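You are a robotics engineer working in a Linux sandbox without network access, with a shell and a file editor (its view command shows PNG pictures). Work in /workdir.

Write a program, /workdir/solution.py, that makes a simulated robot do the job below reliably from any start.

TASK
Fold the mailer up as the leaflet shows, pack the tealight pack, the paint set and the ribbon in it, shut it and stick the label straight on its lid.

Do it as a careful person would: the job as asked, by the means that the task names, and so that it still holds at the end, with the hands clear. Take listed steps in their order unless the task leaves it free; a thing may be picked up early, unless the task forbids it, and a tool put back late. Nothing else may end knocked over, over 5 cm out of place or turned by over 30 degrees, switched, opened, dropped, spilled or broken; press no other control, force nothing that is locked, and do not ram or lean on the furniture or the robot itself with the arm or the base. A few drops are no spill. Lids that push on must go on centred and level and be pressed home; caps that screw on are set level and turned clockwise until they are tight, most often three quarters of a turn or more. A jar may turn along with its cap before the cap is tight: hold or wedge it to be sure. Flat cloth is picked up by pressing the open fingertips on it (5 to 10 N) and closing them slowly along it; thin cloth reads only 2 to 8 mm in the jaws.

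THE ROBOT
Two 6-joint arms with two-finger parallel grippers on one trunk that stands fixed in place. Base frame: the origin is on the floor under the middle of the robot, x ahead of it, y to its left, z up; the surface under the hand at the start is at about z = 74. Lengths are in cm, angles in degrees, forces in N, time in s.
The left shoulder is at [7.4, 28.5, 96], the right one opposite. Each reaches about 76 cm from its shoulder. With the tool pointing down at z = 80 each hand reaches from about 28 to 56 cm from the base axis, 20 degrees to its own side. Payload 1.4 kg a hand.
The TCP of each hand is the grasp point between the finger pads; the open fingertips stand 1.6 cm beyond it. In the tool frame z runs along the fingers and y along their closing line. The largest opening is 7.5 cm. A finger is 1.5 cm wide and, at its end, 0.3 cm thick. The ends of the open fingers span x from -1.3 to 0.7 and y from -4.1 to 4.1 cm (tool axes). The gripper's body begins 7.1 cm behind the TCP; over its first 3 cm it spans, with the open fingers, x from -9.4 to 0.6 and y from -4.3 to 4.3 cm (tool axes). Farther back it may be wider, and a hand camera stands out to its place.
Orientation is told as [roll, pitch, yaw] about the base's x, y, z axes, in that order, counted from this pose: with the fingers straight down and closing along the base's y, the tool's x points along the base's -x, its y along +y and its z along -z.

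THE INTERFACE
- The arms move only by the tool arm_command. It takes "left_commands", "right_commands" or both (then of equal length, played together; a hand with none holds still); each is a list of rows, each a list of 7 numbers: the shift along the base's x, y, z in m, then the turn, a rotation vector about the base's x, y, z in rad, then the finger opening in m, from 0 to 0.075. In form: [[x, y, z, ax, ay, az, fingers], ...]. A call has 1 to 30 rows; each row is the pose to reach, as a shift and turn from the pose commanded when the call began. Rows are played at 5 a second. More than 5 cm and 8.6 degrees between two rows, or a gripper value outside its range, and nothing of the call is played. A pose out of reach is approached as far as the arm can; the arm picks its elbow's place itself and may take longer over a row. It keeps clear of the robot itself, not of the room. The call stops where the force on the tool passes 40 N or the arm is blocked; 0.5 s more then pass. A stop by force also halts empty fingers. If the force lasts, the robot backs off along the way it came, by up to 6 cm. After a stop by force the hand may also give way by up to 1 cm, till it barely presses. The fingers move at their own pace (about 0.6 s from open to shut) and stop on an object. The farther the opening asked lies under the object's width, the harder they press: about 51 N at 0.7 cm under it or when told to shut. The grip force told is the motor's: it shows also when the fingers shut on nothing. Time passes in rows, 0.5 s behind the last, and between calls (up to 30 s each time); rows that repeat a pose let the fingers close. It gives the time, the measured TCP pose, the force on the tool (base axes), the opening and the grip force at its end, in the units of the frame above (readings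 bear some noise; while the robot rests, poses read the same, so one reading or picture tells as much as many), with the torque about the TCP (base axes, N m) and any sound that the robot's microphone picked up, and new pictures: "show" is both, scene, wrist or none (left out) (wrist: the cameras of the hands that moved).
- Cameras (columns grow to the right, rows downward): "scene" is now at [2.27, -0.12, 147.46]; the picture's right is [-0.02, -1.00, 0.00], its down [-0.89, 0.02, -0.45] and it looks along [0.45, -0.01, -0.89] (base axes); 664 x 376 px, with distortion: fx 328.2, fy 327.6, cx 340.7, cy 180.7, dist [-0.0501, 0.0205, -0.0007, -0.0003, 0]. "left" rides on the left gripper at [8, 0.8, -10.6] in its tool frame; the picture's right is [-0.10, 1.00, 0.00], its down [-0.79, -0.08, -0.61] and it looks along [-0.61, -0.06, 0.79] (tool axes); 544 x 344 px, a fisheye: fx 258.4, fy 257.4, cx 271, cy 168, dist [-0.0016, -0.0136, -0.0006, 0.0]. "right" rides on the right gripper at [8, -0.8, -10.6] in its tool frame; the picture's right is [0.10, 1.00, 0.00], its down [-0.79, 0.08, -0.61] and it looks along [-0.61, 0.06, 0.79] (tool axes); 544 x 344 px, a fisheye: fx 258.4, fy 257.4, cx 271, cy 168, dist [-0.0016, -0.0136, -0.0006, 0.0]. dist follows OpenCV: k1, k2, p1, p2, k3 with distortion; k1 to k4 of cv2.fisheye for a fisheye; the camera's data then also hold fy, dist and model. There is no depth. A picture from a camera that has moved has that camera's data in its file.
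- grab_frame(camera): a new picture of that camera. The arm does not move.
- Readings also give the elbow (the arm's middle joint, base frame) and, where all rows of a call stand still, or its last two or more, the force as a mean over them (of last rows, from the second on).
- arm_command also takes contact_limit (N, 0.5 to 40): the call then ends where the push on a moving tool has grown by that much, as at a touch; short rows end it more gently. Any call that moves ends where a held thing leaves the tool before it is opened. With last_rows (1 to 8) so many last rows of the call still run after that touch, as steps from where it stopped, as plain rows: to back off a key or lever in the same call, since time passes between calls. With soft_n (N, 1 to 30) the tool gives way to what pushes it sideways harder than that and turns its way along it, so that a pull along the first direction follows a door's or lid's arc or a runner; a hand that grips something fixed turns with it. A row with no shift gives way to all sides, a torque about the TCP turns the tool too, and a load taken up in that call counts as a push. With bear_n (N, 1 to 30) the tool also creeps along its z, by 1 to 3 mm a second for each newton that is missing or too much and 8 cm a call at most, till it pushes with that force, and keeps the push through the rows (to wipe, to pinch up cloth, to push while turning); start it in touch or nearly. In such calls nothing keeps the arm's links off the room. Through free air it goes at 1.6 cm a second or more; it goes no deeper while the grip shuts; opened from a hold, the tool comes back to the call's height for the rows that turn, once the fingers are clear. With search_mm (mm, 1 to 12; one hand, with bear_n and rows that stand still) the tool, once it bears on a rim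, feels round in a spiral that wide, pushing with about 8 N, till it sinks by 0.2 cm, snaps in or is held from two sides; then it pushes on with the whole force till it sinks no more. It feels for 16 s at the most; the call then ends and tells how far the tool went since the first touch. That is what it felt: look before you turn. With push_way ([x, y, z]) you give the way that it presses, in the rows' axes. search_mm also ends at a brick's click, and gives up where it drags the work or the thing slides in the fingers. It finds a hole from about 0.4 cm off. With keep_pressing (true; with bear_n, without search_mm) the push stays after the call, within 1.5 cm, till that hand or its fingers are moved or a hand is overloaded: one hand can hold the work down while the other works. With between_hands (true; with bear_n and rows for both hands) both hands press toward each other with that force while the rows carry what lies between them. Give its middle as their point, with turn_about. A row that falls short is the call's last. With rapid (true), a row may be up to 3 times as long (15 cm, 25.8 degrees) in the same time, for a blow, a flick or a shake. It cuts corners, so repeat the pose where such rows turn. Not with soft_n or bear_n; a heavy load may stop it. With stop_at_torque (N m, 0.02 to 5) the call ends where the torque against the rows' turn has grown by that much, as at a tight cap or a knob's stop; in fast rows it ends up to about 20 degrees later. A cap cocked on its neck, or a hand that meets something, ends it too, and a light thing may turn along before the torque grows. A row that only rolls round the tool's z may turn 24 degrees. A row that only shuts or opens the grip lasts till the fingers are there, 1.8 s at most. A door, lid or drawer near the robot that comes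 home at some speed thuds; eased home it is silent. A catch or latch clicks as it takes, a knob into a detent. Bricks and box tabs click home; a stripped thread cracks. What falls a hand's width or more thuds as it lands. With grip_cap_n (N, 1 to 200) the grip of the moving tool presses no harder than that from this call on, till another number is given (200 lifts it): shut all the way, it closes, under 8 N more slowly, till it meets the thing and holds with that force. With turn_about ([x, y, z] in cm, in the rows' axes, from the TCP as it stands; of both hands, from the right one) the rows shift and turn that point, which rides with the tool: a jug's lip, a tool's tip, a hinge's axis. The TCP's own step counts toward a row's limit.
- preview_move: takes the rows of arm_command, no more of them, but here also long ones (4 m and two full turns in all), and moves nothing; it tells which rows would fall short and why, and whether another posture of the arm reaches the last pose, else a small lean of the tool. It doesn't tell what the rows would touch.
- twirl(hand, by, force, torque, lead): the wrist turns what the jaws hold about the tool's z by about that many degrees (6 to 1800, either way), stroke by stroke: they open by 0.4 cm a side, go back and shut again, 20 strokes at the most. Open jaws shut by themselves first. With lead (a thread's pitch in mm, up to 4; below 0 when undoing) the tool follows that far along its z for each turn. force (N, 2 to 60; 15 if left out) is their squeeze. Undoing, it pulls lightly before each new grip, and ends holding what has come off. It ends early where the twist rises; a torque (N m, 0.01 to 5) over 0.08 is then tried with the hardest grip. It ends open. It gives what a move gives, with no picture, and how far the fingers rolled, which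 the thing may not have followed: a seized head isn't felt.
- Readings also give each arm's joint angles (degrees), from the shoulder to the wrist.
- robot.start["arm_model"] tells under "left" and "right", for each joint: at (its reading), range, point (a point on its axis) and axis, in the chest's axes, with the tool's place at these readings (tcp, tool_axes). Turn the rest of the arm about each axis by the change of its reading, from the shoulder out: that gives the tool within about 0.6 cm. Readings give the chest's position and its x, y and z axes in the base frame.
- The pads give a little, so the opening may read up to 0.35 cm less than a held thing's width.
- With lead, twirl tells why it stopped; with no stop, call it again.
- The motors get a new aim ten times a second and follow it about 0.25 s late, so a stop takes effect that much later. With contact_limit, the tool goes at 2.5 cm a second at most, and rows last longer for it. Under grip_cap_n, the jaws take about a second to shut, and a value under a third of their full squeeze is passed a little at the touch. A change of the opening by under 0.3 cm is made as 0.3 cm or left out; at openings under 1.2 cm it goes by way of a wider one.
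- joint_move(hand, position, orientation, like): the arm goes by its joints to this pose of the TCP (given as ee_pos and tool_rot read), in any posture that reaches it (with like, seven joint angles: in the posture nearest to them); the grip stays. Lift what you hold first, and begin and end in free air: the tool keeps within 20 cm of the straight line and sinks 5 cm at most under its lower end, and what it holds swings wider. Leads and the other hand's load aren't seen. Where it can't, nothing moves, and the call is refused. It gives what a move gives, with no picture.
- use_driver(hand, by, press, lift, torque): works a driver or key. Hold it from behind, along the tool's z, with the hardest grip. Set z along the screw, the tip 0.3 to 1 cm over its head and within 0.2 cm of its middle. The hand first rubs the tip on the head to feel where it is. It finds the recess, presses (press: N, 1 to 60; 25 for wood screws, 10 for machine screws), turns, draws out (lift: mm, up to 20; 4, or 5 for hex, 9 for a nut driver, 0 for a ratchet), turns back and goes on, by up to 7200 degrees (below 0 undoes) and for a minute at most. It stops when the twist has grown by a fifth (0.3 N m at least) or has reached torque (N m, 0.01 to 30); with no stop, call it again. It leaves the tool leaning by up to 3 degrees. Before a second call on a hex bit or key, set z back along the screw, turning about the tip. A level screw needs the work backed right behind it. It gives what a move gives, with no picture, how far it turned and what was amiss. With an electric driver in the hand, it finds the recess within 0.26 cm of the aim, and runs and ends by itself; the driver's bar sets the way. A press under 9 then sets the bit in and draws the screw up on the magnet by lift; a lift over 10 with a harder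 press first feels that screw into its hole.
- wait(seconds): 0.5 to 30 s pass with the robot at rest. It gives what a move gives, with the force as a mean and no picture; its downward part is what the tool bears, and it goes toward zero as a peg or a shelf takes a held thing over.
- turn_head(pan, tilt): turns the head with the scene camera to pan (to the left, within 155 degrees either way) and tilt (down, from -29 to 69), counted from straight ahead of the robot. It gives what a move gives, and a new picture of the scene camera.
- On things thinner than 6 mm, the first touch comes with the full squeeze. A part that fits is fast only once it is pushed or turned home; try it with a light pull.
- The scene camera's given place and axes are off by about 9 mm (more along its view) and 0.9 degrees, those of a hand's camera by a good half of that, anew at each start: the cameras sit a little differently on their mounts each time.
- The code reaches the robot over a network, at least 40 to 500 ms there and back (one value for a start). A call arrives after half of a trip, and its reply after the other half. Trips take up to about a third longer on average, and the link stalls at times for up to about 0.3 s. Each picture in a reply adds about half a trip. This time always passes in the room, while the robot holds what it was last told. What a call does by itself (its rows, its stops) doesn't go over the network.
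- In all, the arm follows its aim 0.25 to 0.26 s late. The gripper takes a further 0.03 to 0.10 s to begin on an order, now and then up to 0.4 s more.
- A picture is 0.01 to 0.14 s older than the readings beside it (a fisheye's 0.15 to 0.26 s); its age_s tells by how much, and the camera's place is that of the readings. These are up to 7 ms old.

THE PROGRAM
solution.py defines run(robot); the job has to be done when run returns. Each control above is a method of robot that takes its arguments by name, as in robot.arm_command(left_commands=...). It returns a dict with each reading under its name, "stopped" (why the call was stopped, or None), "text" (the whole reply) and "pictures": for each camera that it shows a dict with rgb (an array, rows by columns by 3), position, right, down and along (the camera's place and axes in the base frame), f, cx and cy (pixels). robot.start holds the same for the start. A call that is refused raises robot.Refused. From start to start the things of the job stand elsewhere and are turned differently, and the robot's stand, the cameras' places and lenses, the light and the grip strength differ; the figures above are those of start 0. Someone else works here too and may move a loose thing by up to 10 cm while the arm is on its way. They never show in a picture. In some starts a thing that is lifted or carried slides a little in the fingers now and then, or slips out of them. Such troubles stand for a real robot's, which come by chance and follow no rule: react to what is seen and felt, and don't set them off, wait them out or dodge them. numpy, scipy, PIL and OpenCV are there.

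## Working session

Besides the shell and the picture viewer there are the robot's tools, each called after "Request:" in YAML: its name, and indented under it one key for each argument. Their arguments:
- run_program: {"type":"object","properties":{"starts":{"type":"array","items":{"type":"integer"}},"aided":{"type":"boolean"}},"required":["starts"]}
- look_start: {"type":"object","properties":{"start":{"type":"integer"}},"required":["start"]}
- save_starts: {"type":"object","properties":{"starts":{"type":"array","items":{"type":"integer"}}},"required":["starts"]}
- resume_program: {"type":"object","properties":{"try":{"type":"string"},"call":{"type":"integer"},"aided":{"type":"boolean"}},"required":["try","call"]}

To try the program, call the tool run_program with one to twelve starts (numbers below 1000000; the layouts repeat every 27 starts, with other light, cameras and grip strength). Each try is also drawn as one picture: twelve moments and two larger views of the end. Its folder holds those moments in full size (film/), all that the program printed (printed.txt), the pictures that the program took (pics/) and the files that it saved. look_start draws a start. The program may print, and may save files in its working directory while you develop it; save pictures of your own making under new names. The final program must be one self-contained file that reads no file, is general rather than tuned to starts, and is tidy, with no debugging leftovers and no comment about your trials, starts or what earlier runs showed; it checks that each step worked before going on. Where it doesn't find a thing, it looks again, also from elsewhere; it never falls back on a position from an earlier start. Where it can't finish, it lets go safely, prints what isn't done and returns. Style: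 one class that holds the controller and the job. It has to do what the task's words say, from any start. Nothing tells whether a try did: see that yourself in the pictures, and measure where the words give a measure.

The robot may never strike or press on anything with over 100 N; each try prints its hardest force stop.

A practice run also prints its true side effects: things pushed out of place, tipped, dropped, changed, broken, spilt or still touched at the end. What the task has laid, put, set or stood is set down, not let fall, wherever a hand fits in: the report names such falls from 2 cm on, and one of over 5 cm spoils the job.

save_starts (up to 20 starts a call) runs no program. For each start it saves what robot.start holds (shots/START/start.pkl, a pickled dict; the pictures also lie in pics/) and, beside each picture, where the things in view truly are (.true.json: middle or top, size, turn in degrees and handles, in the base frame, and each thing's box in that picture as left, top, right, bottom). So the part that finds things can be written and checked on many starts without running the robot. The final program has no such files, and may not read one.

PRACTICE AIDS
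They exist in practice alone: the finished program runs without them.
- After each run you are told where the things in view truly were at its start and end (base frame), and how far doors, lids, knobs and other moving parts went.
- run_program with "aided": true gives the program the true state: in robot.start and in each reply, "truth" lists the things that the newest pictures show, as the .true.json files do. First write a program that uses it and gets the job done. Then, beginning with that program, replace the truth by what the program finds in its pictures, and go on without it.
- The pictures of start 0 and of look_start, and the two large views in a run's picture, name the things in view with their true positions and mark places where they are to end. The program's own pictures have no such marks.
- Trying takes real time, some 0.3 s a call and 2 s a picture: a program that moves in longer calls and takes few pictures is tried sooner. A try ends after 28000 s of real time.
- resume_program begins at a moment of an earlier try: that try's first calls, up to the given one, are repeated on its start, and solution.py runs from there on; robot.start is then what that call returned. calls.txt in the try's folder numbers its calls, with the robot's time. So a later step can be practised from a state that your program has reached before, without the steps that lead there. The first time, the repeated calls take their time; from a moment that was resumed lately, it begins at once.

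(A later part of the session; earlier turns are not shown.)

```bash
cd /workdir && cat src/1_head.py src/2_motion.py
```

```text
"""Folds a roll-end mailer from its flat blank, packs three things in it, shuts it and labels its lid.

Lengths are in cm, angles in degrees and forces in N. The mailer's frame has its origin on the table under the middle
of the base panel, u toward the lid and v to the left. A waypoint is a dict with the fingertips' place (tip), the
tool's axes (rot), the opening (grip) and the force and torque that the soft arm is to exert there (push).
"""
import re
from contextlib import suppress
from functools import partial
from types import SimpleNamespace

import cv2
import numpy as np
from scipy.ndimage import map_coordinates
from scipy.optimize import least_squares, minimize
from scipy.spatial.transform import Rotation

HANDS = ("left", "right")
SIDE = {"left": 1, "right": -1}
OTHER = {"left": "right", "right": "left"}
UP = np.array([0.0, 0.0, 1.0])
TABLE = 74.0

JOINTS = [0, 1, 3, 4, 5, 6]
DOWN = np.diag([-1.0, 1.0, -1.0])
TIP = np.array([0.0, 0.0, 1.6])
WRIST = np.array([4.4, 0.0, 16.63])
CAMERA = np.array([8.0, 0.0, -12.2])
UPPER_ARM, FOREARM = 26.4, np.hypot(6, 24.5)
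TIP_CORNERS = np.array([[0.67, 3.95, 1.6], [0.67, -3.95, 1.6]])
FRICTION = np.array([0.17, 0.68, 0.45, 0.3, 0.35, 0.33])
STIFFNESS = np.array([80.0, 80.0, 80.0, 10.0, 10.0, 10.0])

CARD = 0.29
LID_TOP = 6.6
# Panels of the flat blank: parent, the way from the crease to the free edge, corners (the first lies on the crease).
PANELS = {
    "base": (None, None, [(-5.62, -9.82), (5.62, -9.82), (5.62, 9.82), (-5.62, 9.82)]),
    "front": ("base", (-1, 0), [(-5.62, -9.45), (-11.85, -9.45), (-11.85, 9.45), (-5.62, 9.45)]),
    "back": ("base", (1, 0), [(5.62, -9.45), (11.93, -9.45), (11.93, 9.45), (5.62, 9.45)]),
    "lid": ("back", (1, 0), [(11.93, -8.62), (22.95, -8.62), (22.95, 8.62), (11.93, 8.62)]),
    "tuck": ("lid", (1, 0), [(22.95, -8.2), (27, -8.2), (28.1, -7.6), (28.55, -6.4), (28.55, 6.4), (28.1, 7.6),
                             (27, 8.2), (22.95, 8.2)])}
SIDE_PANELS = {
    "front_ear": ("front", [(-5.9, 9.45), (-5.9, 14.6), (-10.3, 14.6), (-11.6, 12.2), (-11.6, 9.45)]),
    "back_ear": ("back", [(5.9, 9.45), (5.9, 14.6), (10.3, 14.6), (11.7, 12.2), (11.7, 9.45)]),
    "wing": ("lid", [(12.2, 8.62), (13.2, 10.8), (15, 12.7), (17.5, 13.8), (20.5, 13.8), (22.6, 8.62)]),
    "outer": ("base", [(-5.65, 9.82), (-5.65, 16.14), (5.65, 16.14), (5.65, 9.82)]),
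    "top": ("{}_outer", [(-5.5, 16.14), (-5.3, 16.83), (5.3, 16.83), (5.5, 16.14)]),
    "inner": ("{}_top", [(-5.3, 16.83), (-5.1, 22.9), (5.1, 22.9), (5.3, 16.83)])}
PANELS.update({f"{hand}_{name}": (parent.format(hand), (0, side), [(u, side * v) for u, v in corners])
               for hand, side in SIDE.items() for name, (parent, corners) in SIDE_PANELS.items()})
RIMS = {name: np.vstack([np.linspace(a, b, int(np.hypot(*np.subtract(b, a)) / 0.6) + 1, endpoint=False)
                         for a, b in zip(corners, np.roll(corners, -1, 0))])
        for name, (_, _, corners) in PANELS.items()}
FLAT = np.vstack(list(RIMS.values()))
# Points of the table that have to be free for the blank, to fold its right and left side, and to pack and shut it.
ROOM_BLANK = FLAT[FLAT[:, 0] > -4]
ROOM_RIGHT = np.vstack([ROOM_BLANK, [(u, -24) for u in range(3, 22, 3)], [(-3.5, 24)]])
ROOM_LEFT = np.array([(u, 28 if u > 3 else 34.5) for u in range(-3, 21, 3)] + [(u, -11) for u in (-3, 0, 3, 6)])
ROOM_TRAY = np.array([(u, v) for u in (-3, 0, 3, 6) for v in (-11, 11)])

# Each thing's size, how well a picture has to match it, and the height that it is expected to lie at; for those to
# pack, their place across the mailer and the tool's outward lean there.
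SIZES = {"tealight pack": (8.2, 4.2, 2.0), "paint set": (8.8, 3.2, 2.0), "ribbon": (5.2, 5.2, 1.8),
         "label": (6.6, 9.0, 0.0)}
LEAST_MATCH = {"tealight pack": 0.65, "paint set": 0.45, "ribbon": 0.45, "label": 0.55}
BOARD, FEEDER = 0.9, 7.5
PLACES = {"tealight pack": (5.2, 8), "paint set": (-5.3, -8), "ribbon": (-0.3, 0)}


def sin(angle):
    return np.sin(np.radians(angle))


def cos(angle):
    return np.cos(np.radians(angle))


def acos(value):
    return np.degrees(np.arccos(np.clip(value, -1, 1)))


def atan(y, x):
    return np.degrees(np.arctan2(y, x))


def turn(vector):
    """Rotation matrix of a rotation vector."""
    return cv2.Rodrigues(np.radians(np.asarray(vector, float)))[0]


def turn_of(matrix):
    """Rotation vector of a rotation matrix."""
    return Rotation.from_matrix(matrix).as_rotvec(degrees=True)


def rpy(roll, pitch, yaw):
    return turn([0, 0, yaw]) @ turn([0, pitch, 0]) @ turn([roll, 0, 0]) @ DOWN


def facing(z, x):
    """Tool axes with the fingers along z and the camera toward x."""
    x = x - z * (z @ x)
    x = x / np.linalg.norm(x)
    return np.array([x, np.cross(z, x), z]).T


def lean(hand, yaw, out, back):
    """Tool axes with the camera turned outward by yaw and the wrist leaning out and back toward the robot."""
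    return turn([-SIDE[hand] * out, -back, 0]) @ turn([0, 0, -SIDE[hand] * yaw]) @ DOWN


def sideways(hand, out, back):
    """Tool axes of a hand that reaches in from its side, with the jaws closing along u tilted up by back."""
    return turn([0, -back, 0]) @ lean(hand, 90, out, 0)


def label_grip(dip):
    """Tool axes of the left hand that has the label's near left corner between its fingers, dipping forward."""
    return turn([0, dip, 0]) @ turn([0, 0, -35]) @ facing(np.array([1.0, 0, 0]), np.array([0, -1.0, 0]))


def waypoint(tip, rot, grip=0.0, push=(0, 0, 0), **more):
    return dict(tip=np.asarray(tip, float), rot=rot, grip=grip, push=push, **more)


def beside(goal, shift, **more):
    return {**goal, "tip": goal["tip"] + shift, "push": (0, 0, 0), **more}


def backed(goal, distance, **more):
    return beside(goal, -distance * goal["rot"][:, 2], **more)


def rolled(goal, angle, v):
    """The waypoint of a hand that tips the mailer over the line on the table at v."""
    spin = turn([-np.sign(v) * angle, 0, 0])
    return {**goal, "tip": spin @ (goal["tip"] - [0, v, 0]) + [0, v, 0], "rot": spin @ goal["rot"]}


class Job:
    def __init__(self, robot):
        self.robot = robot
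        self.reply = robot.start
        self.arms = {hand: self.make_arm(hand) for hand in HANDS}
        self.scene_error = np.zeros(6)
        self.box = self.place = self.filled = self.taken_from = self.slip = None
        self.angles, self.to_pack = {}, list(PLACES)
        self.clicks = 0

    # ---------------------------------------------------------------- kinematics

    def make_arm(self, hand):
        side = SIDE[hand]
        arm = SimpleNamespace(
            hand=hand, limits=np.array(self.robot.start["arm_model"][hand]["range"])[JOINTS],
            points=np.array([[6, 0, 91.9], [8, 0, 96], [8, 0, 122.4], [2, 0, 146.9], [2, 0, 154.29], [2, 0, 154.29]])
            + [0, 30 * side, 0], axes=np.array([[0, 0, -side], *[[0, 1, 0]] * 3, [-side, 0, 0], [0, 1, 0]], float),
            error=np.zeros(21), lag=np.array([-FRICTION, FRICTION]), way=np.zeros(6),
            grip=min(self.width(hand), 7.5), push=np.zeros(6), held_box=None, sent=self.read_pose(hand))
        arm.q = self.solve(arm, *arm.sent)[0]
        return arm

    @staticmethod
    def fk(arm, q):
        """TCP, tool axes, joint points and joint axes as the motors read them."""
        rot, shift, points, axes = np.eye(3), np.zeros(3), [], []
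        for point, axis, angle in zip(arm.points, arm.axes, q):
            points.append(rot @ point + shift)
            axes.append(rot @ axis)
            rot = rot @ turn(axis * angle)
            shift = points[-1] - rot @ point
        rot = rot @ turn([90 * SIDE[arm.hand], 0, 0])
        return points[-1] + rot @ WRIST, rot, np.array(points), np.array(axes)

    @staticmethod
    def solve(arm, tcp, rot):
        """Joint readings for a pose of the TCP, and the reach that is left."""
        side, wrist = SIDE[arm.hand], tcp - rot @ WRIST - [6, 30 * SIDE[arm.hand], 96]
        swing = atan(wrist[1], wrist[0])
        rot = turn([0, 0, -swing]) @ rot
        pitch, bend = atan(rot[0, 2], rot[2, 2]) % 360, acos(-side * rot[1, 2])
        out, up = np.hypot(*wrist[:2]) - 2 - 7.39 * sin(pitch), wrist[2] - 7.39 * cos(pitch)
        elbow = max(acos((out ** 2 + up ** 2 - UPPER_ARM ** 2 - FOREARM ** 2) / (2 * UPPER_ARM * FOREARM)), 5)
        shoulder = atan(out, up) - atan(FOREARM * sin(elbow), UPPER_ARM + FOREARM * cos(elbow))
        elbow += atan(6, 24.5)
        x = turn([side * bend, 0, 0]) @ turn([0, -pitch, 0]) @ rot[:, 0]
        return (np.array([-side * swing, shoulder, elbow, pitch - shoulder - elbow, bend, atan(-x[2], x[0])]),
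                UPPER_ARM + FOREARM - np.hypot(out, up))

    def true_pose(self, arm, q, error=None):
        """Where the fingertips truly are at these joint readings."""
        error = arm.error if error is None else error
        tcp, rot = self.fk(arm, q + error[:6])[:2]
        mount = turn(error[9:12])
        rot = mount @ rot
        return arm.points[0] + mount @ (tcp - arm.points[0]) + error[6:9] + rot @ (TIP + error[18:21]), rot

    def ik(self, arm, tip, rot):
        """Joint readings that truly put the fingertips at this pose, and about how far it is within reach."""
        error = arm.error
        mount = turn(error[9:12])
        tcp = arm.points[0] + mount.T @ (tip - rot @ (TIP + error[18:21]) - error[6:9] - arm.points[0])
        q, slack = self.solve(arm, tcp, mount.T @ rot)
        q -= error[:6]
        return q, min(slack, np.minimum(q - arm.limits[:, 0], arm.limits[:, 1] - q).min() / 4)

    def margin(self, hand, *goals):
        return min(self.ik(self.arms[hand], goal["tip"], goal["rot"])[1] for goal in goals)

    def read_pose(self, hand):
        return np.array(self.reply[hand + "_ee_pos"]), rpy(*self.reply[hand + "_tool_rot"])

    def read_joints(self, hand):
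        return self.solve(self.arms[hand], *self.read_pose(hand))[0]

    def width(self, hand):
        return self.reply[hand + "_grip_width"]

    def where(self, hand):
        return self.true_pose(self.arms[hand], self.read_joints(hand))[0]

    def aim(self, hand):
        arm = self.arms[hand]
        return waypoint(*self.true_pose(arm, arm.q), arm.grip)

    # ---------------------------------------------------------------- motion

    def command_for(self, arm):
        """The row to command so that the soft joints come to arm.q and push with arm.push."""
        at, rot, points, axes = self.fk(arm, arm.q)
        torque = np.cross(axes, (at + rot @ TIP - points) / 100) @ arm.push[:3] + axes @ arm.push[3:] / 100
        q = arm.q + arm.lag[0] + (arm.lag[1] - arm.lag[0]) * (arm.way + 1) / 2 + np.degrees(torque / STIFFNESS)
        return *self.fk(arm, np.clip(q, arm.limits[:, 0] + 0.5, arm.limits[:, 1] - 0.5))[:2], arm.grip

    def leg(self, arm, goal, step):
        """The rows that a waypoint needs, and the joint readings along a straight or (if free) a swung way to it."""
        tip, rot = self.true_pose(arm, arm.q)
        shift, spin = goal.get("tip", tip) - tip, turn_of(goal.get("rot", rot) @ rot.T)
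        pace, first = goal.get("step", step), arm.q

        def straight(part):
            q, margin = self.ik(arm, tip + part * shift, turn(part * spin) @ rot)
            if margin < -2.5:
                raise RuntimeError(f"the {arm.hand} hand can't reach {np.round(tip + part * shift)}")
            return np.clip(q, arm.limits[:, 0] + 1, arm.limits[:, 1] - 1)

        last = straight(1)
        rows = max(goal.get("rows", 1), np.linalg.norm(shift) / pace, np.linalg.norm(spin) / min(6.0, 4 * pace),
                   abs(last - first).max() / 7)
        return rows, (lambda part: first + part * (last - first)) if goal.get("free") else straight

    def move(self, step=2.5, rest=1, frame=None, **paths):
        """Moves one or both hands through waypoints, in the base frame or in the one that frame gives for a hand."""
        options = {key: paths.pop(key) for key in list(paths) if key not in HANDS}
        paths = {hand: path if isinstance(path, list) else [path] for hand, path in paths.items()}
        rows, before = {hand: [] for hand in paths}, {hand: dict(vars(self.arms[hand])) for hand in paths}
        try:
            for index in range(max(map(len, paths.values()))):
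                goals = {hand: path[index] if index < len(path) else {} for hand, path in paths.items()}
                self.add_rows(rows, {hand: self.placed(goal, frame(hand)) if frame else goal
                                     for hand, goal in goals.items()}, step)
        except RuntimeError:
            for hand, state in before.items():
                vars(self.arms[hand]).update(state)
            raise
        self.play({hand: poses + poses[-1:] * rest for hand, poses in rows.items()}, **options)

    def add_rows(self, rows, goals, step):
        legs, count = {}, 1
        for hand, goal in goals.items():
            arm = self.arms[hand]
            needed, joints = self.leg(arm, goal, step)
            extra = np.r_[goal.get("push", arm.push), 0, 0, 0][:6] - arm.push
            legs[hand] = joints, arm.push, extra, arm.grip, goal.get("grip", arm.grip) - arm.grip
            count = max(count, needed, np.linalg.norm(extra[:3]) / 2.5)
        count = int(np.ceil(count - 0.01))
        for part in np.arange(1, count + 1) / count:
            for hand, (joints, push, extra, grip, wider) in legs.items():
                arm, q = self.arms[hand], joints(part)
                arm.way = np.clip(arm.way + (q - arm.q) / 0.1, -1, 1)
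                arm.q, arm.push, arm.grip = q, push + part * extra, grip + part * wider
                rows[hand].append(self.command_for(arm))

    def commands(self, rows, margin=0.0):
        """The first rows as arm_command takes them, or nearer to the robot by a margin."""
        def row(origin, axes, tcp, rot, grip):
            return [*((tcp - origin - [margin, 0, margin / 2]) / 100), *np.radians(turn_of(rot @ axes.T)),
                    np.clip(grip, 0, 7.5) / 100]

        return {hand + "_commands": [row(*self.arms[hand].sent, *pose) for pose in poses[:30]]
                for hand, poses in rows.items()}

    def within_reach(self, rows):
        """Shifts those of the first rows that would come too near the robot's body or the other arm."""
        for _ in range(10):
            rows = self.in_short_steps(rows)
            text = self.robot.preview_move(**self.commands(rows, 0.6))["text"]
            faults = re.findall(r"(left|right) hand would fall short: row ([\d, ]+)(.*)", text)
            if not faults:
                return rows
            for hand, numbers, reason in faults:
                for index in map(int, numbers.split(",")):
                    tcp, rot, grip = rows[hand][index - 1]
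                    way = np.array([2, 0, 1] if "body" in reason else [0, SIDE[hand], 0] if "other arm" in reason
                                   else [40, 20 * SIDE[hand], 90] - tcp)
                    rows[hand][index - 1] = tcp + 0.6 * way / np.linalg.norm(way), rot, grip
        self.halt()
        raise RuntimeError("a move is out of reach")

    def clear_of_trunk(self, hand, goal):
        arm = self.arms[hand]
        pose = *self.fk(arm, self.ik(arm, goal["tip"], goal["rot"])[0])[:2], arm.grip
        return "body" not in self.robot.preview_move(**self.commands({hand: [pose]}, 0.6))["text"]

    def halt(self):
        """Takes the plan back to where the arms have got to."""
        for hand, arm in self.arms.items():
            arm.q, arm.push = self.read_joints(hand), np.zeros(6)

    def play(self, rows, **options):
        """Sends rows to the robot; goes on after a slight shortfall, and once after a stop that leaves no force."""
        stops = 0
        while len(next(iter(rows.values()))):
            rows = self.within_reach(rows)
            self.reply = self.robot.arm_command(**self.commands(rows), **options)
            text, stop = self.reply["text"], self.reply["stopped"]
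            self.clicks += sum(heard.count("click") for heard in re.findall("heard:.*", text))
            short = re.search(r"row (\d+).*short by ([\d.]+) cm and ([\d.]+) degrees", text)
            done = int(short[1]) if short else 30
            for hand, poses in rows.items():
                self.arms[hand].sent = poses[:done][-1][:2]
            if stop or short and (float(short[2]) > 0.6 or float(short[3]) > 8):
                stops += "left the tool" not in (stop or "")
                for hand, arm in self.arms.items():
                    arm.sent = self.read_pose(hand)
                    rows.setdefault(hand, [self.command_for(arm)] * len(poses))
                row = re.search(r"row (\d+)", stop or "")
                if not row or stops > 1 or stops and max(map(self.strain, HANDS)) > 8:
                    self.halt()
                    raise RuntimeError(f"a move was cut short: {stop or 'out of reach'}")
                done = max(int(row[1]) - 1, 0)
            rows = {hand: poses[done:] for hand, poses in rows.items()}

    def strain(self, hand):
        """How much harder the hand pushes than it is meant to."""
        return np.linalg.norm(self.reply[hand + "_wrist_force"]) - np.linalg.norm(self.arms[hand].push[:3])

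    def in_short_steps(self, rows):
        """Puts further rows between those that lie farther apart than a row can go."""
        last, short = {hand: self.arms[hand].sent for hand in rows}, {hand: [] for hand in rows}
        for poses in zip(*rows.values()):
            steps = [(tcp - last[hand][0], turn_of(rot @ last[hand][1].T)) for hand, (tcp, rot, _) in zip(rows, poses)]
            count = 1 + int(max(max(np.linalg.norm(shift) / 4.8, np.linalg.norm(spin) / 8.2) for shift, spin in steps))
            for hand, (shift, spin), pose in zip(rows, steps, poses):
                short[hand] += [(last[hand][0] + shift * part, turn(spin * part) @ last[hand][1], pose[2])
                                for part in np.arange(1, count + 1) / count]
                last[hand] = pose
        return short

    def settle(self, hand):
        """Learns how far each joint trails and takes out what is left of the miss, unless the hand is held back."""
        arm, usual = self.arms[hand], np.array([-FRICTION, FRICTION])
        lag, strain = arm.lag.copy(), self.strain(hand)
        for _ in range(3):
            if np.linalg.norm(self.where(hand) - self.aim(hand)["tip"]) < 0.1:
                return
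            for joint, miss in enumerate(arm.q - self.read_joints(hand)):
                if abs(arm.way[joint]) == 1 and abs(miss) < 1.5:
                    arm.lag[int(arm.way[joint] > 0), joint] += miss
                if abs(miss) > 0.06:
                    arm.way[joint] = np.sign(miss)
            arm.lag = np.clip(arm.lag, usual - 1, usual + 1)
            self.play({hand: [self.command_for(arm)] * 2})
            if self.strain(hand) > strain + 5:
                arm.lag = lag
                return self.play({hand: [self.command_for(arm)] * 2})

    def park(self, *hands):
        """Takes hands well aside and opens them, unless one has the label."""
        self.move(step=4, **{hand: waypoint([30, 42 * SIDE[hand], 96], DOWN, 7.5 * (self.slip is None), free=True)
                             for hand in hands})

    # ---------------------------------------------------------------- the mailer's frame

    @staticmethod
    def at(points, box):
        """Base-frame place of points in the frame that stands on the table at box (x, y, yaw)."""
        return np.asarray(points, float) @ turn([0, 0, box[2]]).T + [box[0], box[1], TABLE]

    def local(self, points):
        return (np.asarray(points, float) - [*self.box[:2], TABLE]) @ turn([0, 0, self.box[2]])

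    def placed(self, goal, box):
        spin, goal = turn([0, 0, box[2]]), dict(goal)
        if "tip" in goal:
            goal["tip"], goal["rot"] = self.at(goal["tip"], box), spin @ goal["rot"]
        if "push" in goal:
            goal["push"] = (np.reshape(goal["push"], (-1, 3)) @ spin.T).ravel()
        return goal

    def box_for(self, hand):
        """The mailer's place; a hand that holds it keeps the one that it took hold in or has carried it to."""
        held = self.arms[hand].held_box
        return self.box if held is None else held

    def work(self, hand=None, path=None, **more):
        """Moves through waypoints in the mailer's frame."""
        self.move(frame=self.box_for, **({hand: path} if hand else {}), **more)

    def drive(self, hand, goal, tolerance=0.5):
        """Goes to a waypoint against a crease, the harder the farther it falls short; gives what is still missing."""
        self.work(hand, goal)
        arm = self.arms[hand]
        way = arm.push[:3] / np.linalg.norm(arm.push[:3])
        for left in range(4, -1, -1):
            miss = (self.aim(hand)["tip"] - self.where(hand)) @ way
            if miss < tolerance or not left:
                return miss
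            self.move(**{hand: dict(push=arm.push[:3] + way * min(1.3 * miss, 2.5))})

    @staticmethod
    def folded(name, points, angles):
        """Mailer-frame place of points of a panel, given as in the flat blank with their height over its middle."""
        points = np.asarray(points, float)
        while name != "base":
            parent, (du, dv), corners = PANELS[name]
            if angles.get(name):
                crease = np.r_[corners[0], 0]
                points = (points - crease) @ turn(np.array([dv, -du, 0]) * angles[name]).T + crease
            name = parent
        return points + [0, 0, CARD / 2]

    def poke(self, name, u, v, angles, rot, gap, force=0.0, grip=0.0, finger=0, **more):
        """The waypoint where the fingertips, or one of them, push the outside of a panel folded to these angles."""
        point, ahead = self.folded(name, [(u, v, -gap), (u, v, 1 - gap)], angles)
        return waypoint(point + finger * rot[:, 1] * grip / 2, rot, grip, force * (ahead - point), **more)
```

```bash
cd /workdir && cat src/4_fold.py
```

```text
    # ---------------------------------------------------------------- placing the blank, raising the front wall

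    def front_hand(self):
        """The hand that can best raise the front wall, and how far that is within its reach."""
        def margin(hand):
            goals = [self.placed(goal, self.box) for goal in (
                self.pinch(hand, 50, station=4), self.pinch(hand, 120, station=4), self.straddle(hand, 43))]
            return min(self.margin(hand, *goals), np.inf if self.clear_of_trunk(hand, goals[0]) else 0.1)

        return max(((hand, margin(hand)) for hand in HANDS), key=lambda item: item[1])

    def slide_blank(self):
        """Presses the open fingers on the blank and slides it, turned as it is, till its front wall is within reach."""
        x, y, yaw = self.box
        if x > 38.8 + 0.3 * max(y - 6, 0) and self.front_hand()[1] > 0:
            return
        goal = self.choose_place(ROOM_BLANK, [40, np.clip(y, -9, 9), yaw])
        for _ in range(3):
            if np.linalg.norm((goal - self.box)[:2]) < 1.2:
                return
            touches = {hand: waypoint([1, 0, CARD] - 0.65 * rot[:, 0], rot, 7.5, -5 * UP)
                       for hand in HANDS for rot in [lean(hand, 90, 30, 0)]}
            hand = max(HANDS, key=lambda hand: self.margin(hand, *(self.placed(touches[hand], box)
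                                                                   for box in (self.box, goal))))
            arm, touch = self.arms[hand], touches[hand]
            self.approach(hand, beside(touch, 8 * UP, free=True))
            self.work(hand, [beside(touch, UP), {**touch, "step": 1}])
            arm.held_box = self.box
            for _ in range(6):
                miss = (goal - self.box) * [1, 1, 0]
                if np.linalg.norm(miss) < 0.5:
                    break
                arm.held_box = arm.held_box + miss * min(1.3, 4 / np.linalg.norm(miss))
                self.work(hand, touch, step=1.2, rest=3)
                self.locate()
            arm.held_box = None
            self.work(hand, [touch, beside(touch, UP), beside(touch, 8 * UP)])
            self.stand_by(hand)
            self.locate()
        raise RuntimeError("the blank didn't slide to its place")

    def stand_by(self, *hands):
        """Takes hands aside, out of the scene camera's view of the mailer."""
        self.move(step=4, frame=lambda hand: [np.clip(self.box[0], 38, 42), np.clip(self.box[1], -8, 8), 0],
                  **{hand: waypoint([-3, 28 * SIDE[hand], 17], lean(hand, 45, 25, 15), free=True) for hand in hands})

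    def approach(self, hand, path, *loose):
        """Brings a hand near the mailer, and follows it if it has been moved meanwhile."""
        for _ in range(3):
            self.work(hand, path, step=3.5, rest=2)
            if self.locate(*loose) < 1.5:
                return

    @staticmethod
    def front_axes(hand, angle):
        """The ways up the front wall, into the mailer and along the crease away from that hand."""
        return np.array([[-cos(angle), 0, sin(angle)], [sin(angle), 0, cos(angle)], [0, -SIDE[hand], 0]])

    def straddle(self, hand, angle, press=0, lift=0, span=6.8, **more):
        """One finger stands on the base just behind the front crease, the other at the front wall's edge."""
        up, into, along = self.front_axes(hand, angle)
        rot, heel = facing(along * sin(25) - into * cos(25), -along), [-5.05, 0, CARD] - 4 * along
        tip, force = heel + up * span / 2 - 0.65 * rot[:, 0], [3 if lift else 0, 0, -press]
        return waypoint(tip, rot, push=np.r_[force, np.cross(heel - tip, force) + [0, lift, 0]], **more)

    def pinch(self, hand, angle, press=0, lift=0, height=3.25, station=6, **more):
        """The fingers have the front wall between them, press its crease on the table and bend it with lift."""
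        up, _, along = self.front_axes(hand, angle)
        force = -press * UP
        return waypoint([-5.62, 0, CARD / 2] - station * along + height * up,
                        facing(along * sin(30) - up * cos(30), -along),
                        push=np.r_[force, np.cross(-height * up, force) + [0, lift, 0]], **more)

    def lift_front_edge(self, hand, tilt, squeeze):
        """Nips the flat front wall between its edge and the base and tilts it up; tells whether it came."""
        top = next((angle for angle in (51, 47, 43)
                    if self.margin(hand, self.placed(self.straddle(hand, angle), self.box)) > 0.5), 39)
        flat = self.straddle(hand, tilt, span=7.2, grip=7.4)
        self.approach(hand, beside(flat, 7 * UP, free=True), "front")
        self.work(hand, beside(flat, 1.5 * UP))
        self.settle(hand)
        self.work(hand, [{**flat, "step": 0.7}, self.straddle(hand, tilt, 20, span=7.2, grip=7.4)])
        self.work(hand, [dict(grip=6.9), dict(rows=2), self.straddle(hand, tilt + 1.5, 24, grip=6.9, rows=2)],
                  grip_cap_n=squeeze)
        self.work(hand, dict(grip=0), rest=5)
        self.work(hand, [self.straddle(hand, angle, 24, min(28, 10 + 2 * angle), rows=3)
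                         for angle in np.linspace(3, top, 8)], rest=10)
        lifted = self.width(hand) > 5
        self.work(hand, self.straddle(hand, top, 10, grip=7.5), rest=4)
        self.work(hand, [self.straddle(hand, top, grip=7.5), beside(self.straddle(hand, 30, grip=7.5), 5 * UP)],
                  grip_cap_n=200)
        self.angles["front"] = 25 if lifted else 8
        self.locate("front")
        return self.angles["front"] > 15

    def carry(self, hand, hold):
        """The hand that has the mailer in this hold carries it to its place, and again if it has slid or slipped."""
        arm, goal = self.arms[hand], self.place
        hold = beside(hold, (self.local(self.where(hand)) - hold["tip"]) * UP)
        for _ in range(3):
            if (abs(self.place - self.box) < [0.8, 1.2, 3]).all() or self.width(hand) < 0.12:
                break
            lifted = beside(hold, 0.5 * UP, step=1.2)
            self.work(hand, lifted)
            self.box, arm.held_box = self.place, goal
            self.work(hand, lifted, rest=2)
            self.settle(hand)
            self.work(hand, {**hold, "push": -6 * UP}, rest=2)
            self.locate()
            goal = goal + np.clip(self.place - self.box, [-2, -2, -6], [2, 2, 6])
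        if self.width(hand) < 0.12:
            raise RuntimeError("the mailer slipped out of the fingers")

    def bend_front(self, hand):
        """Takes the lifted front wall between the fingers and bends it well over; tells whether it was caught."""
        def pinch(*args, **more):
            return self.pinch(hand, *args, station=4, **more)

        slope = np.clip(self.angles["front"] + 29, 48, 60)
        under = -0.8 * self.front_axes(hand, slope)[1]
        self.work(hand, [pinch(70, height=10, grip=5.4), beside(pinch(slope, height=7.3, grip=5.4), 1.4 * under),
                         beside(pinch(slope, height=3.5, grip=5.4), under, step=1)])
        self.work(hand, pinch(slope, 2, 20, 3.5, rows=5), rest=5)
        pinched = self.width(hand) > 0.12
        if pinched:
            self.work(hand, [pinch(angle, 6, 30, 3.5) for angle in range(65, 121, 5)], rest=3)
            self.work(hand, [pinch(angle, 0, 0, 3.8) for angle in (110, 100, 90)])
            self.angles["front"], height = 90, self.where(hand)[2] - TABLE
            self.locate()
            self.carry(hand, pinch(90))
            self.work(hand, [pinch(angle, 2, 0, height) for angle in (90, 78, 70, 64)])
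            self.angles["front"] = 62
        self.release_front(hand, 62, 4)
        return pinched

    def hold_front(self):
        """The left hand takes the front wall, unless it has it, and holds it upright on the table at its place."""
        for _ in range(3):
            if self.arms["left"].held_box is not None:
                break
            self.approach("left", self.pinch("left", max(self.angles["front"], 75), height=13, grip=3, free=True))
            angle = self.angles["front"]
            self.work("left", self.pinch("left", angle, height=7.3, grip=3))
            self.settle("left")
            self.work("left", [self.pinch("left", angle, grip=3, step=1.5), dict(grip=0, rows=2)], rest=3)
            if 0.12 < self.width("left") < 0.7:
                self.arms["left"].held_box, self.angles["front"] = self.box, 90
                self.work("left", [self.pinch("left", to, 6, 18 * (angle < 80)) for to in np.linspace(angle, 90, 3)])
            else:
                self.release_front("left", angle)
        if self.arms["left"].held_box is None:
            raise RuntimeError("the front wall can't be held")
        self.locate()
        self.carry("left", self.pinch("left", 90))
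        self.work("left", self.pinch("left", 87, 10, 16))

    def release_front(self, hand="left", angle=90, station=6):
        self.work(hand, [dict(push=(0, 0, 0)), dict(grip=3.2)], rest=3)
        self.work(hand, [self.pinch(hand, angle, height=7.5, station=station, grip=3.2),
                         self.pinch(hand, max(angle, 75), height=13, station=station, grip=3.2)])
        self.arms[hand].held_box = None

    def fold_front(self):
        """Bends the front wall so far that it can be held by its faces."""
        self.place = self.choose_place(ROOM_RIGHT, [39.5, np.clip(self.box[1], -1, 3), 0], 1.1)
        for tilt, squeeze in ((-5, 13), (-6, 16), (-4, 11)):
            self.locate("front")
            self.slide_blank()
            hand = self.front_hand()[0]
            self.stand_by(*HANDS)
            bent = (self.angles["front"] > 15 or self.lift_front_edge(hand, tilt, squeeze)) and self.bend_front(hand)
            if hand == "right" or not bent:
                self.stand_by(hand)
            if bent:
                self.locate("front")
                return
        raise RuntimeError("the front wall's edge can't be lifted")

    # ---------------------------------------------------------------- back wall, ears and side walls

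    def under_lid(self, angle, effort=1):
        """The right fingertips push the lid, and with it the back wall, from behind."""
        radius, yaw, out, back, gap = (np.interp(angle, [23, 45, 65, 90, 120], keys) for keys in (
            [16.2, 12.6, 10.5, 9.8, 8.3], [13, 7, 3, 0, 0], [70, 70, 70, 66, 55], [4, 4, 3, 0, 0],
            [1.6, 1.5, 1.3, 0.9, 0.5]))
        return self.poke("lid", 5.62 + radius, -6, {"back": angle}, turn([0, 0, -yaw]) @ lean("right", 0, out, back),
                         gap, effort * (0.24 * angle + 4.2) / radius)

    def behind_back(self, angle, force):
        out, gap = (np.interp(angle, [90, 120, 150, 165], keys) for keys in ([58, 50, 26, 12], [0.8, 0.5, 0.3, 0.2]))
        return self.poke("back", 10.92, -5, {"back": angle}, lean("right", 0, out, 0), gap, force)

    def fold_back(self):
        """Tips the blank to get under the lid, and bends the back wall so far over that it stays upright."""
        def hold(*args):
            return self.pinch("left", *args)

        self.hold_front()
        self.work("left", hold(80, 0, 8))
        self.locate()
        under = self.under_lid(23, 0)
        self.work(left=[rolled(hold(80, 0, 8), roll, 14.6) for roll in (8, 16, 24)], right=backed(under, 12, free=True))
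        self.work("right", under)
        self.work(left=[rolled(hold(80, 0, 8), 16, 14.6), rolled(hold(82, 0, 10), 8, 14.6), hold(85, 12, 15)],
                  right=[under, under, self.under_lid(23)])
        self.work(left=hold(90, 12, 35), right=[self.under_lid(angle) for angle in (33, 45, 60, 75, 88, 100)])
        self.work(left=[hold(80, 10, 18), hold(65, 8, 5), hold(58, 6, 5), hold(56, 4, 5)],
                  right=[self.under_lid(110), *(self.behind_back(angle, angle / 20) for angle in (120, 130, 140))])
        for angle, force in ((150, 12), (158, 17), (161, 20), (163, 22), (166, 24), (168, 27)):
            self.work("right", self.behind_back(angle, force), rest=3)
            u, _, height = self.local(self.where("right"))
            behind = np.linalg.norm(self.arms["right"].sent[0] - self.read_pose("right")[0])
            if atan(height, u - 5.62) > 156.5 or behind > 12:
                break
        self.work("right", {}, rest=12)
        self.work(right=[*(self.behind_back(angle, (angle - 80) / 15) for angle in (150, 135, 120, 105)),
                         self.under_lid(85, 0), self.under_lid(65, 0), backed(self.under_lid(65), 10)],
                  left=[hold(56, 4, 5), hold(60, 7, 5), hold(66, 10, 10), hold(75, 10, 14), hold(90, 10, 18)])
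        self.angles.update(back=92, lid=-12, left_back_ear=-33, right_back_ear=-33)
        self.locate("lid", "left_back_ear", "right_back_ear")

    def fold_flap(self, name, fold):
        """Folds an ear or a wing, and once more if it hasn't stayed."""
        for _ in range(2):
            fold(name.split("_")[0])
            self.angles[name] = 90
            self.locate("lid")
            if self.is_bent(name):
                return
        raise RuntimeError("it doesn't stay bent")

    def fold_front_ear(self, hand):
        ear = hand + "_front_ear"

        def push(angle, force=0):
            return self.poke(ear, -8.62, 12.95 * SIDE[hand], {"front": 90, ear: angle}, lean(hand, 90, 25, 0),
                             np.interp(angle, [90, 150], [0.9, 0.5]), force)

        self.steady_for(hand)
        self.approach(hand, backed(push(-25), 9, free=True))
        self.work(hand, [push(-25), *(push(angle, 1 + angle / 70) for angle in [*range(0, 166, 15), 170])], rest=4)
        self.work(hand, [*map(push, (150, 130, 110, 90, 70)), backed(push(70), 9)])

    def fold_back_ear(self, hand):
        """Swings the ear forward from behind, then takes a new hold to push it round to the inside."""
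        ear, side = hand + "_back_ear", SIDE[hand]

        def swing(angle, force=0):
            yaw, out, back, u, v, gap = (np.interp(angle, [-25, 5, 50, 90], keys) for keys in (
                [0, -10, -15, -15], [55, 52, 52, 56], [0, 0, 3, 8], [7.1, 7.1, 7.5, 8], [11.9, 12.4, 13.1, 13.25],
                [1.2, 1.1, 1, 0.9]))
            return self.poke(ear, u, v * side, {"back": 89, ear: angle}, lean(hand, yaw, out, back), gap, force)

        def push(angle, force=0):
            out, back, u, wall, gap = (np.interp(angle, [20, 60, 90, 120, 150], keys) for keys in (
                [30, 28, 25, 22, 20], [28, 25, 22, 22, 22], [9, 9, 8.8, 8.4, 7.8], [88, 88, 86, 82, 79],
                [1.5, 1.7, 1.6, 1, 0.5]))
            return self.poke(ear, u, 13.25 * side, {"back": wall, ear: angle}, lean(hand, 100, out, back), gap, force)

        behind = {**swing(-25), "tip": np.array([10.8, 12 * side, 1.7])}
        self.steady_for(hand)
        self.approach(hand, beside(behind, [-3, 8 * side, 12], free=True), "lid")
        self.work(hand, [beside(behind, [0, 3.5 * side, 9]), beside(behind, [0, side, 2.5]), behind,
                         *(swing(angle, 0.5 + angle / 70) for angle in (-20, 5, 25, 45, 65, 85))], rest=2)
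        self.work(hand, [swing(60), swing(30), beside(swing(20), [0, 2.5 * side, 8]), backed(push(20), 9), push(20)])
        self.work(hand, [push(angle, 1 + angle / 70) for angle in (40, 60, 75, 90, 105, 120, 135, 150)], rest=8)
        self.work(hand, [*map(push, (130, 110, 90, 70)), backed(push(70), 8)])

    def straighten_back(self):
        """Sets the back wall upright by the lid's edge, and bends the right wing back out of the side flap's way."""
        def fork(lid, yaw, grip, gap, force=0):
            rot = turn([0, 0, yaw]) @ sideways("right", 50, lid)
            return self.poke("lid", 16.5, -7.9, {"back": 83, "lid": lid}, rot, gap, force, grip, 1)

        around, loose = fork(-15, 0, 7.5, 4.5), fork(-12, 0, 5.5, 2.8)
        self.hold_front()
        self.work("right", [beside(around, [0, -10, 2], free=True), around, fork(-8, 15, 3.5, 0.8),
                            fork(-3, 25, 0.9, 0.15, 2)], rest=4)
        self.work("right", [fork(-8, 15, 4, 1.8), loose, beside(loose, [0, -10, 2])])
        self.angles["left_back_ear"] = -33
        self.locate("lid")

    @staticmethod
    def wall_grip(hand, height=2.2, press=0, **more):
        """The fingers reach down on both sides of that hand's finished side wall."""
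        return waypoint([-0.3, 9.47 * SIDE[hand], height], lean(hand, 0, 0, 32), push=-press * UP, **more)

    def side_poke(self, hand, outer, inner, out, grip, gap, force, radius=4.3):
        """The inner finger pushes the side flap's last panel, with its first and its other creases bent this far."""
        angles = {hand + "_outer": outer, hand + "_top": inner / 2, hand + "_inner": inner / 2}
        return self.poke(hand + "_inner", -1.3, SIDE[hand] * (16.83 + radius), angles, lean(hand, 0, out, 34), gap,
                         force, grip, SIDE[hand], step=1.2)

    def lift_side(self, hand):
        """Tips the mailer to get under the side flap and raises it."""
        holder, under = OTHER[hand], self.side_poke(hand, 20, 12, 50, 0, 1, 0, 4)
        if holder == "left":
            tip_up = [rolled(self.pinch(holder, 82, 0, 8), angle, 14.6) for angle in (8, 16)]
            set_down = [rolled(self.pinch(holder, 86, 0, 15), 8, 14.6), self.pinch(holder, 86, 12, 18)]
        else:
            tip_up = [rolled(self.wall_grip(holder, press=3), angle, -9.97) for angle in (7, 14)]
            set_down = [rolled(self.wall_grip(holder, press=5), 7, -9.97), self.wall_grip(holder, press=10)]
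        aside = waypoint([-3, 30 * SIDE[hand], 16], under["rot"], free=True)
        self.work(**{holder: tip_up, hand: [aside, backed(under, 7)]})
        self.work(hand, under)
        self.work(holder, set_down)
        self.angles.update({f"{hand}_outer": 17, f"{hand}_top": 8, f"{hand}_inner": 7})
        self.locate()

    def roll_side(self, hand):
        """Rolls the side flap over the ears, from flat or from where it has sprung back to."""
        roll = partial(self.side_poke, hand)
        if self.angles.get(hand + "_outer", 0) < 30:
            self.lift_side(hand)
            path = [roll(45, 25, 45, 0, 0.8, 0.8), roll(70, 40, 35, 0, 0.6, 1.2), roll(88, 55, 25, 2, 0.4, 1.6),
                    roll(90, 80, 20, 6, 0.3, 2)]
        else:
            self.approach(hand, backed(roll(45, 80, 25, 6, 1.5, 0), 5, free=True, step=3))
            path = [roll(45, 90, 25, 6, 1, 0), roll(60, 100, 20, 6, 0.3, 2), roll(78, 100, 18, 6, 0.3, 2)]
        self.angles.update({f"{hand}_outer": 46, f"{hand}_top": 50, f"{hand}_inner": 50})
        self.work(hand, path + [roll(90, 105, 15, 5.8, 0.3, 2), roll(90, 130, 10, 4.6, 0.3, 1),
                                self.wall_grip(hand, 2.6, 1, grip=3.8)])

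    def press_tabs(self, hand):
        """The fingers keep the rolled wall shut while the palm presses its top, till both tabs click into the base."""
        def palm(height, press=0, **more):
            return waypoint([2.8, 9.47 * SIDE[hand], height], lean(hand, 0, 0, 45), **more,
                            push=[0, 0, -press, 0, -6.5 * press, 0])

        self.clicks = 0
        for height in (2.6, 3.4, 2.4, 3.4):
            self.work(hand, palm(height, grip=3.4), rest=2, grip_cap_n=200)
            self.work(hand, palm(height), rest=3)
            if not 0.5 < self.width(hand) < 1.3:
                continue
            self.work(hand, palm(1.6, 2), rest=4, grip_cap_n=4)
            for press in (14, 20, 26):
                if self.clicks < 2:
                    self.work(hand, palm(1.2, press), rest=3)
            self.work(hand, palm(2))
            if self.clicks >= 2:
                self.work(hand, palm(2.2, grip=2), rest=2, grip_cap_n=200)
                self.work(hand, palm(1.2, 22, grip=2), rest=3)
                self.work(hand, [palm(2.4, grip=3), self.wall_grip(hand, 4, grip=3), self.wall_grip(hand, 9, grip=3)])
                self.angles.update({f"{hand}_{name}": 90 for name in ("outer", "top", "inner")})
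                return
        self.work(hand, [palm(2.6, grip=4), self.wall_grip(hand, 3, grip=5), self.side_poke(hand, 80, 105, 15, 6, 1, 0),
                         self.side_poke(hand, 50, 85, 25, 6, 2, 0)], grip_cap_n=200)
        raise RuntimeError(f"the {hand} wall's tabs didn't click home")

    def fold_side(self, hand):
        self.steady_for(hand)
        self.roll_side(hand)
        self.press_tabs(hand)
        self.locate("lid")

    def hold_tray(self):
        """The right hand takes the finished side wall, unless it has it, and holds the mailer down at its place."""
        for _ in range(3):
            if self.arms["right"].held_box is not None:
                break
            self.approach("right", self.wall_grip("right", 9, grip=3, free=True), "lid")
            self.work("right", self.wall_grip("right", grip=3, step=1.5))
            self.work("right", self.wall_grip("right"), rest=3)
            if 0.5 < self.width("right") < 1.3:
                self.arms["right"].held_box = self.box
            else:
                self.let_go_of_tray()
        if self.arms["right"].held_box is None:
            raise RuntimeError("the side wall can't be held")
        self.locate()
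        self.carry("right", self.wall_grip("right"))
        self.work("right", self.wall_grip("right", press=10))

    def steady_for(self, hand):
        """The other hand holds the mailer down while this one folds."""
        return self.hold_front() if hand == "right" else self.hold_tray()

    def let_go_of_tray(self):
        self.work("right", [self.wall_grip("right"), dict(grip=3)], rest=2)
        self.work("right", self.wall_grip("right", 10, grip=3))
        self.arms["right"].held_box = None

    def change_hands(self):
        if self.arms["left"].held_box is not None:
            self.release_front()
        self.stand_by(*HANDS)
        self.place = self.choose_place(ROOM_LEFT, [39, np.clip(self.box[1], -6, 2), 0])
        self.hold_tray()

    def place_tray(self):
        """Sees to it that the finished mailer stands free where both arms reach it well."""
        if self.arms["right"].held_box is not None:
            self.stand_by("left")
            self.let_go_of_tray()
        self.place = self.choose_place(ROOM_TRAY, [40, np.clip(self.box[1], -6, -1), 0])
        if (abs(self.place - self.box) > [1.5, 2, 5]).any():
            self.hold_tray()
            self.let_go_of_tray()
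            self.park("right")
```

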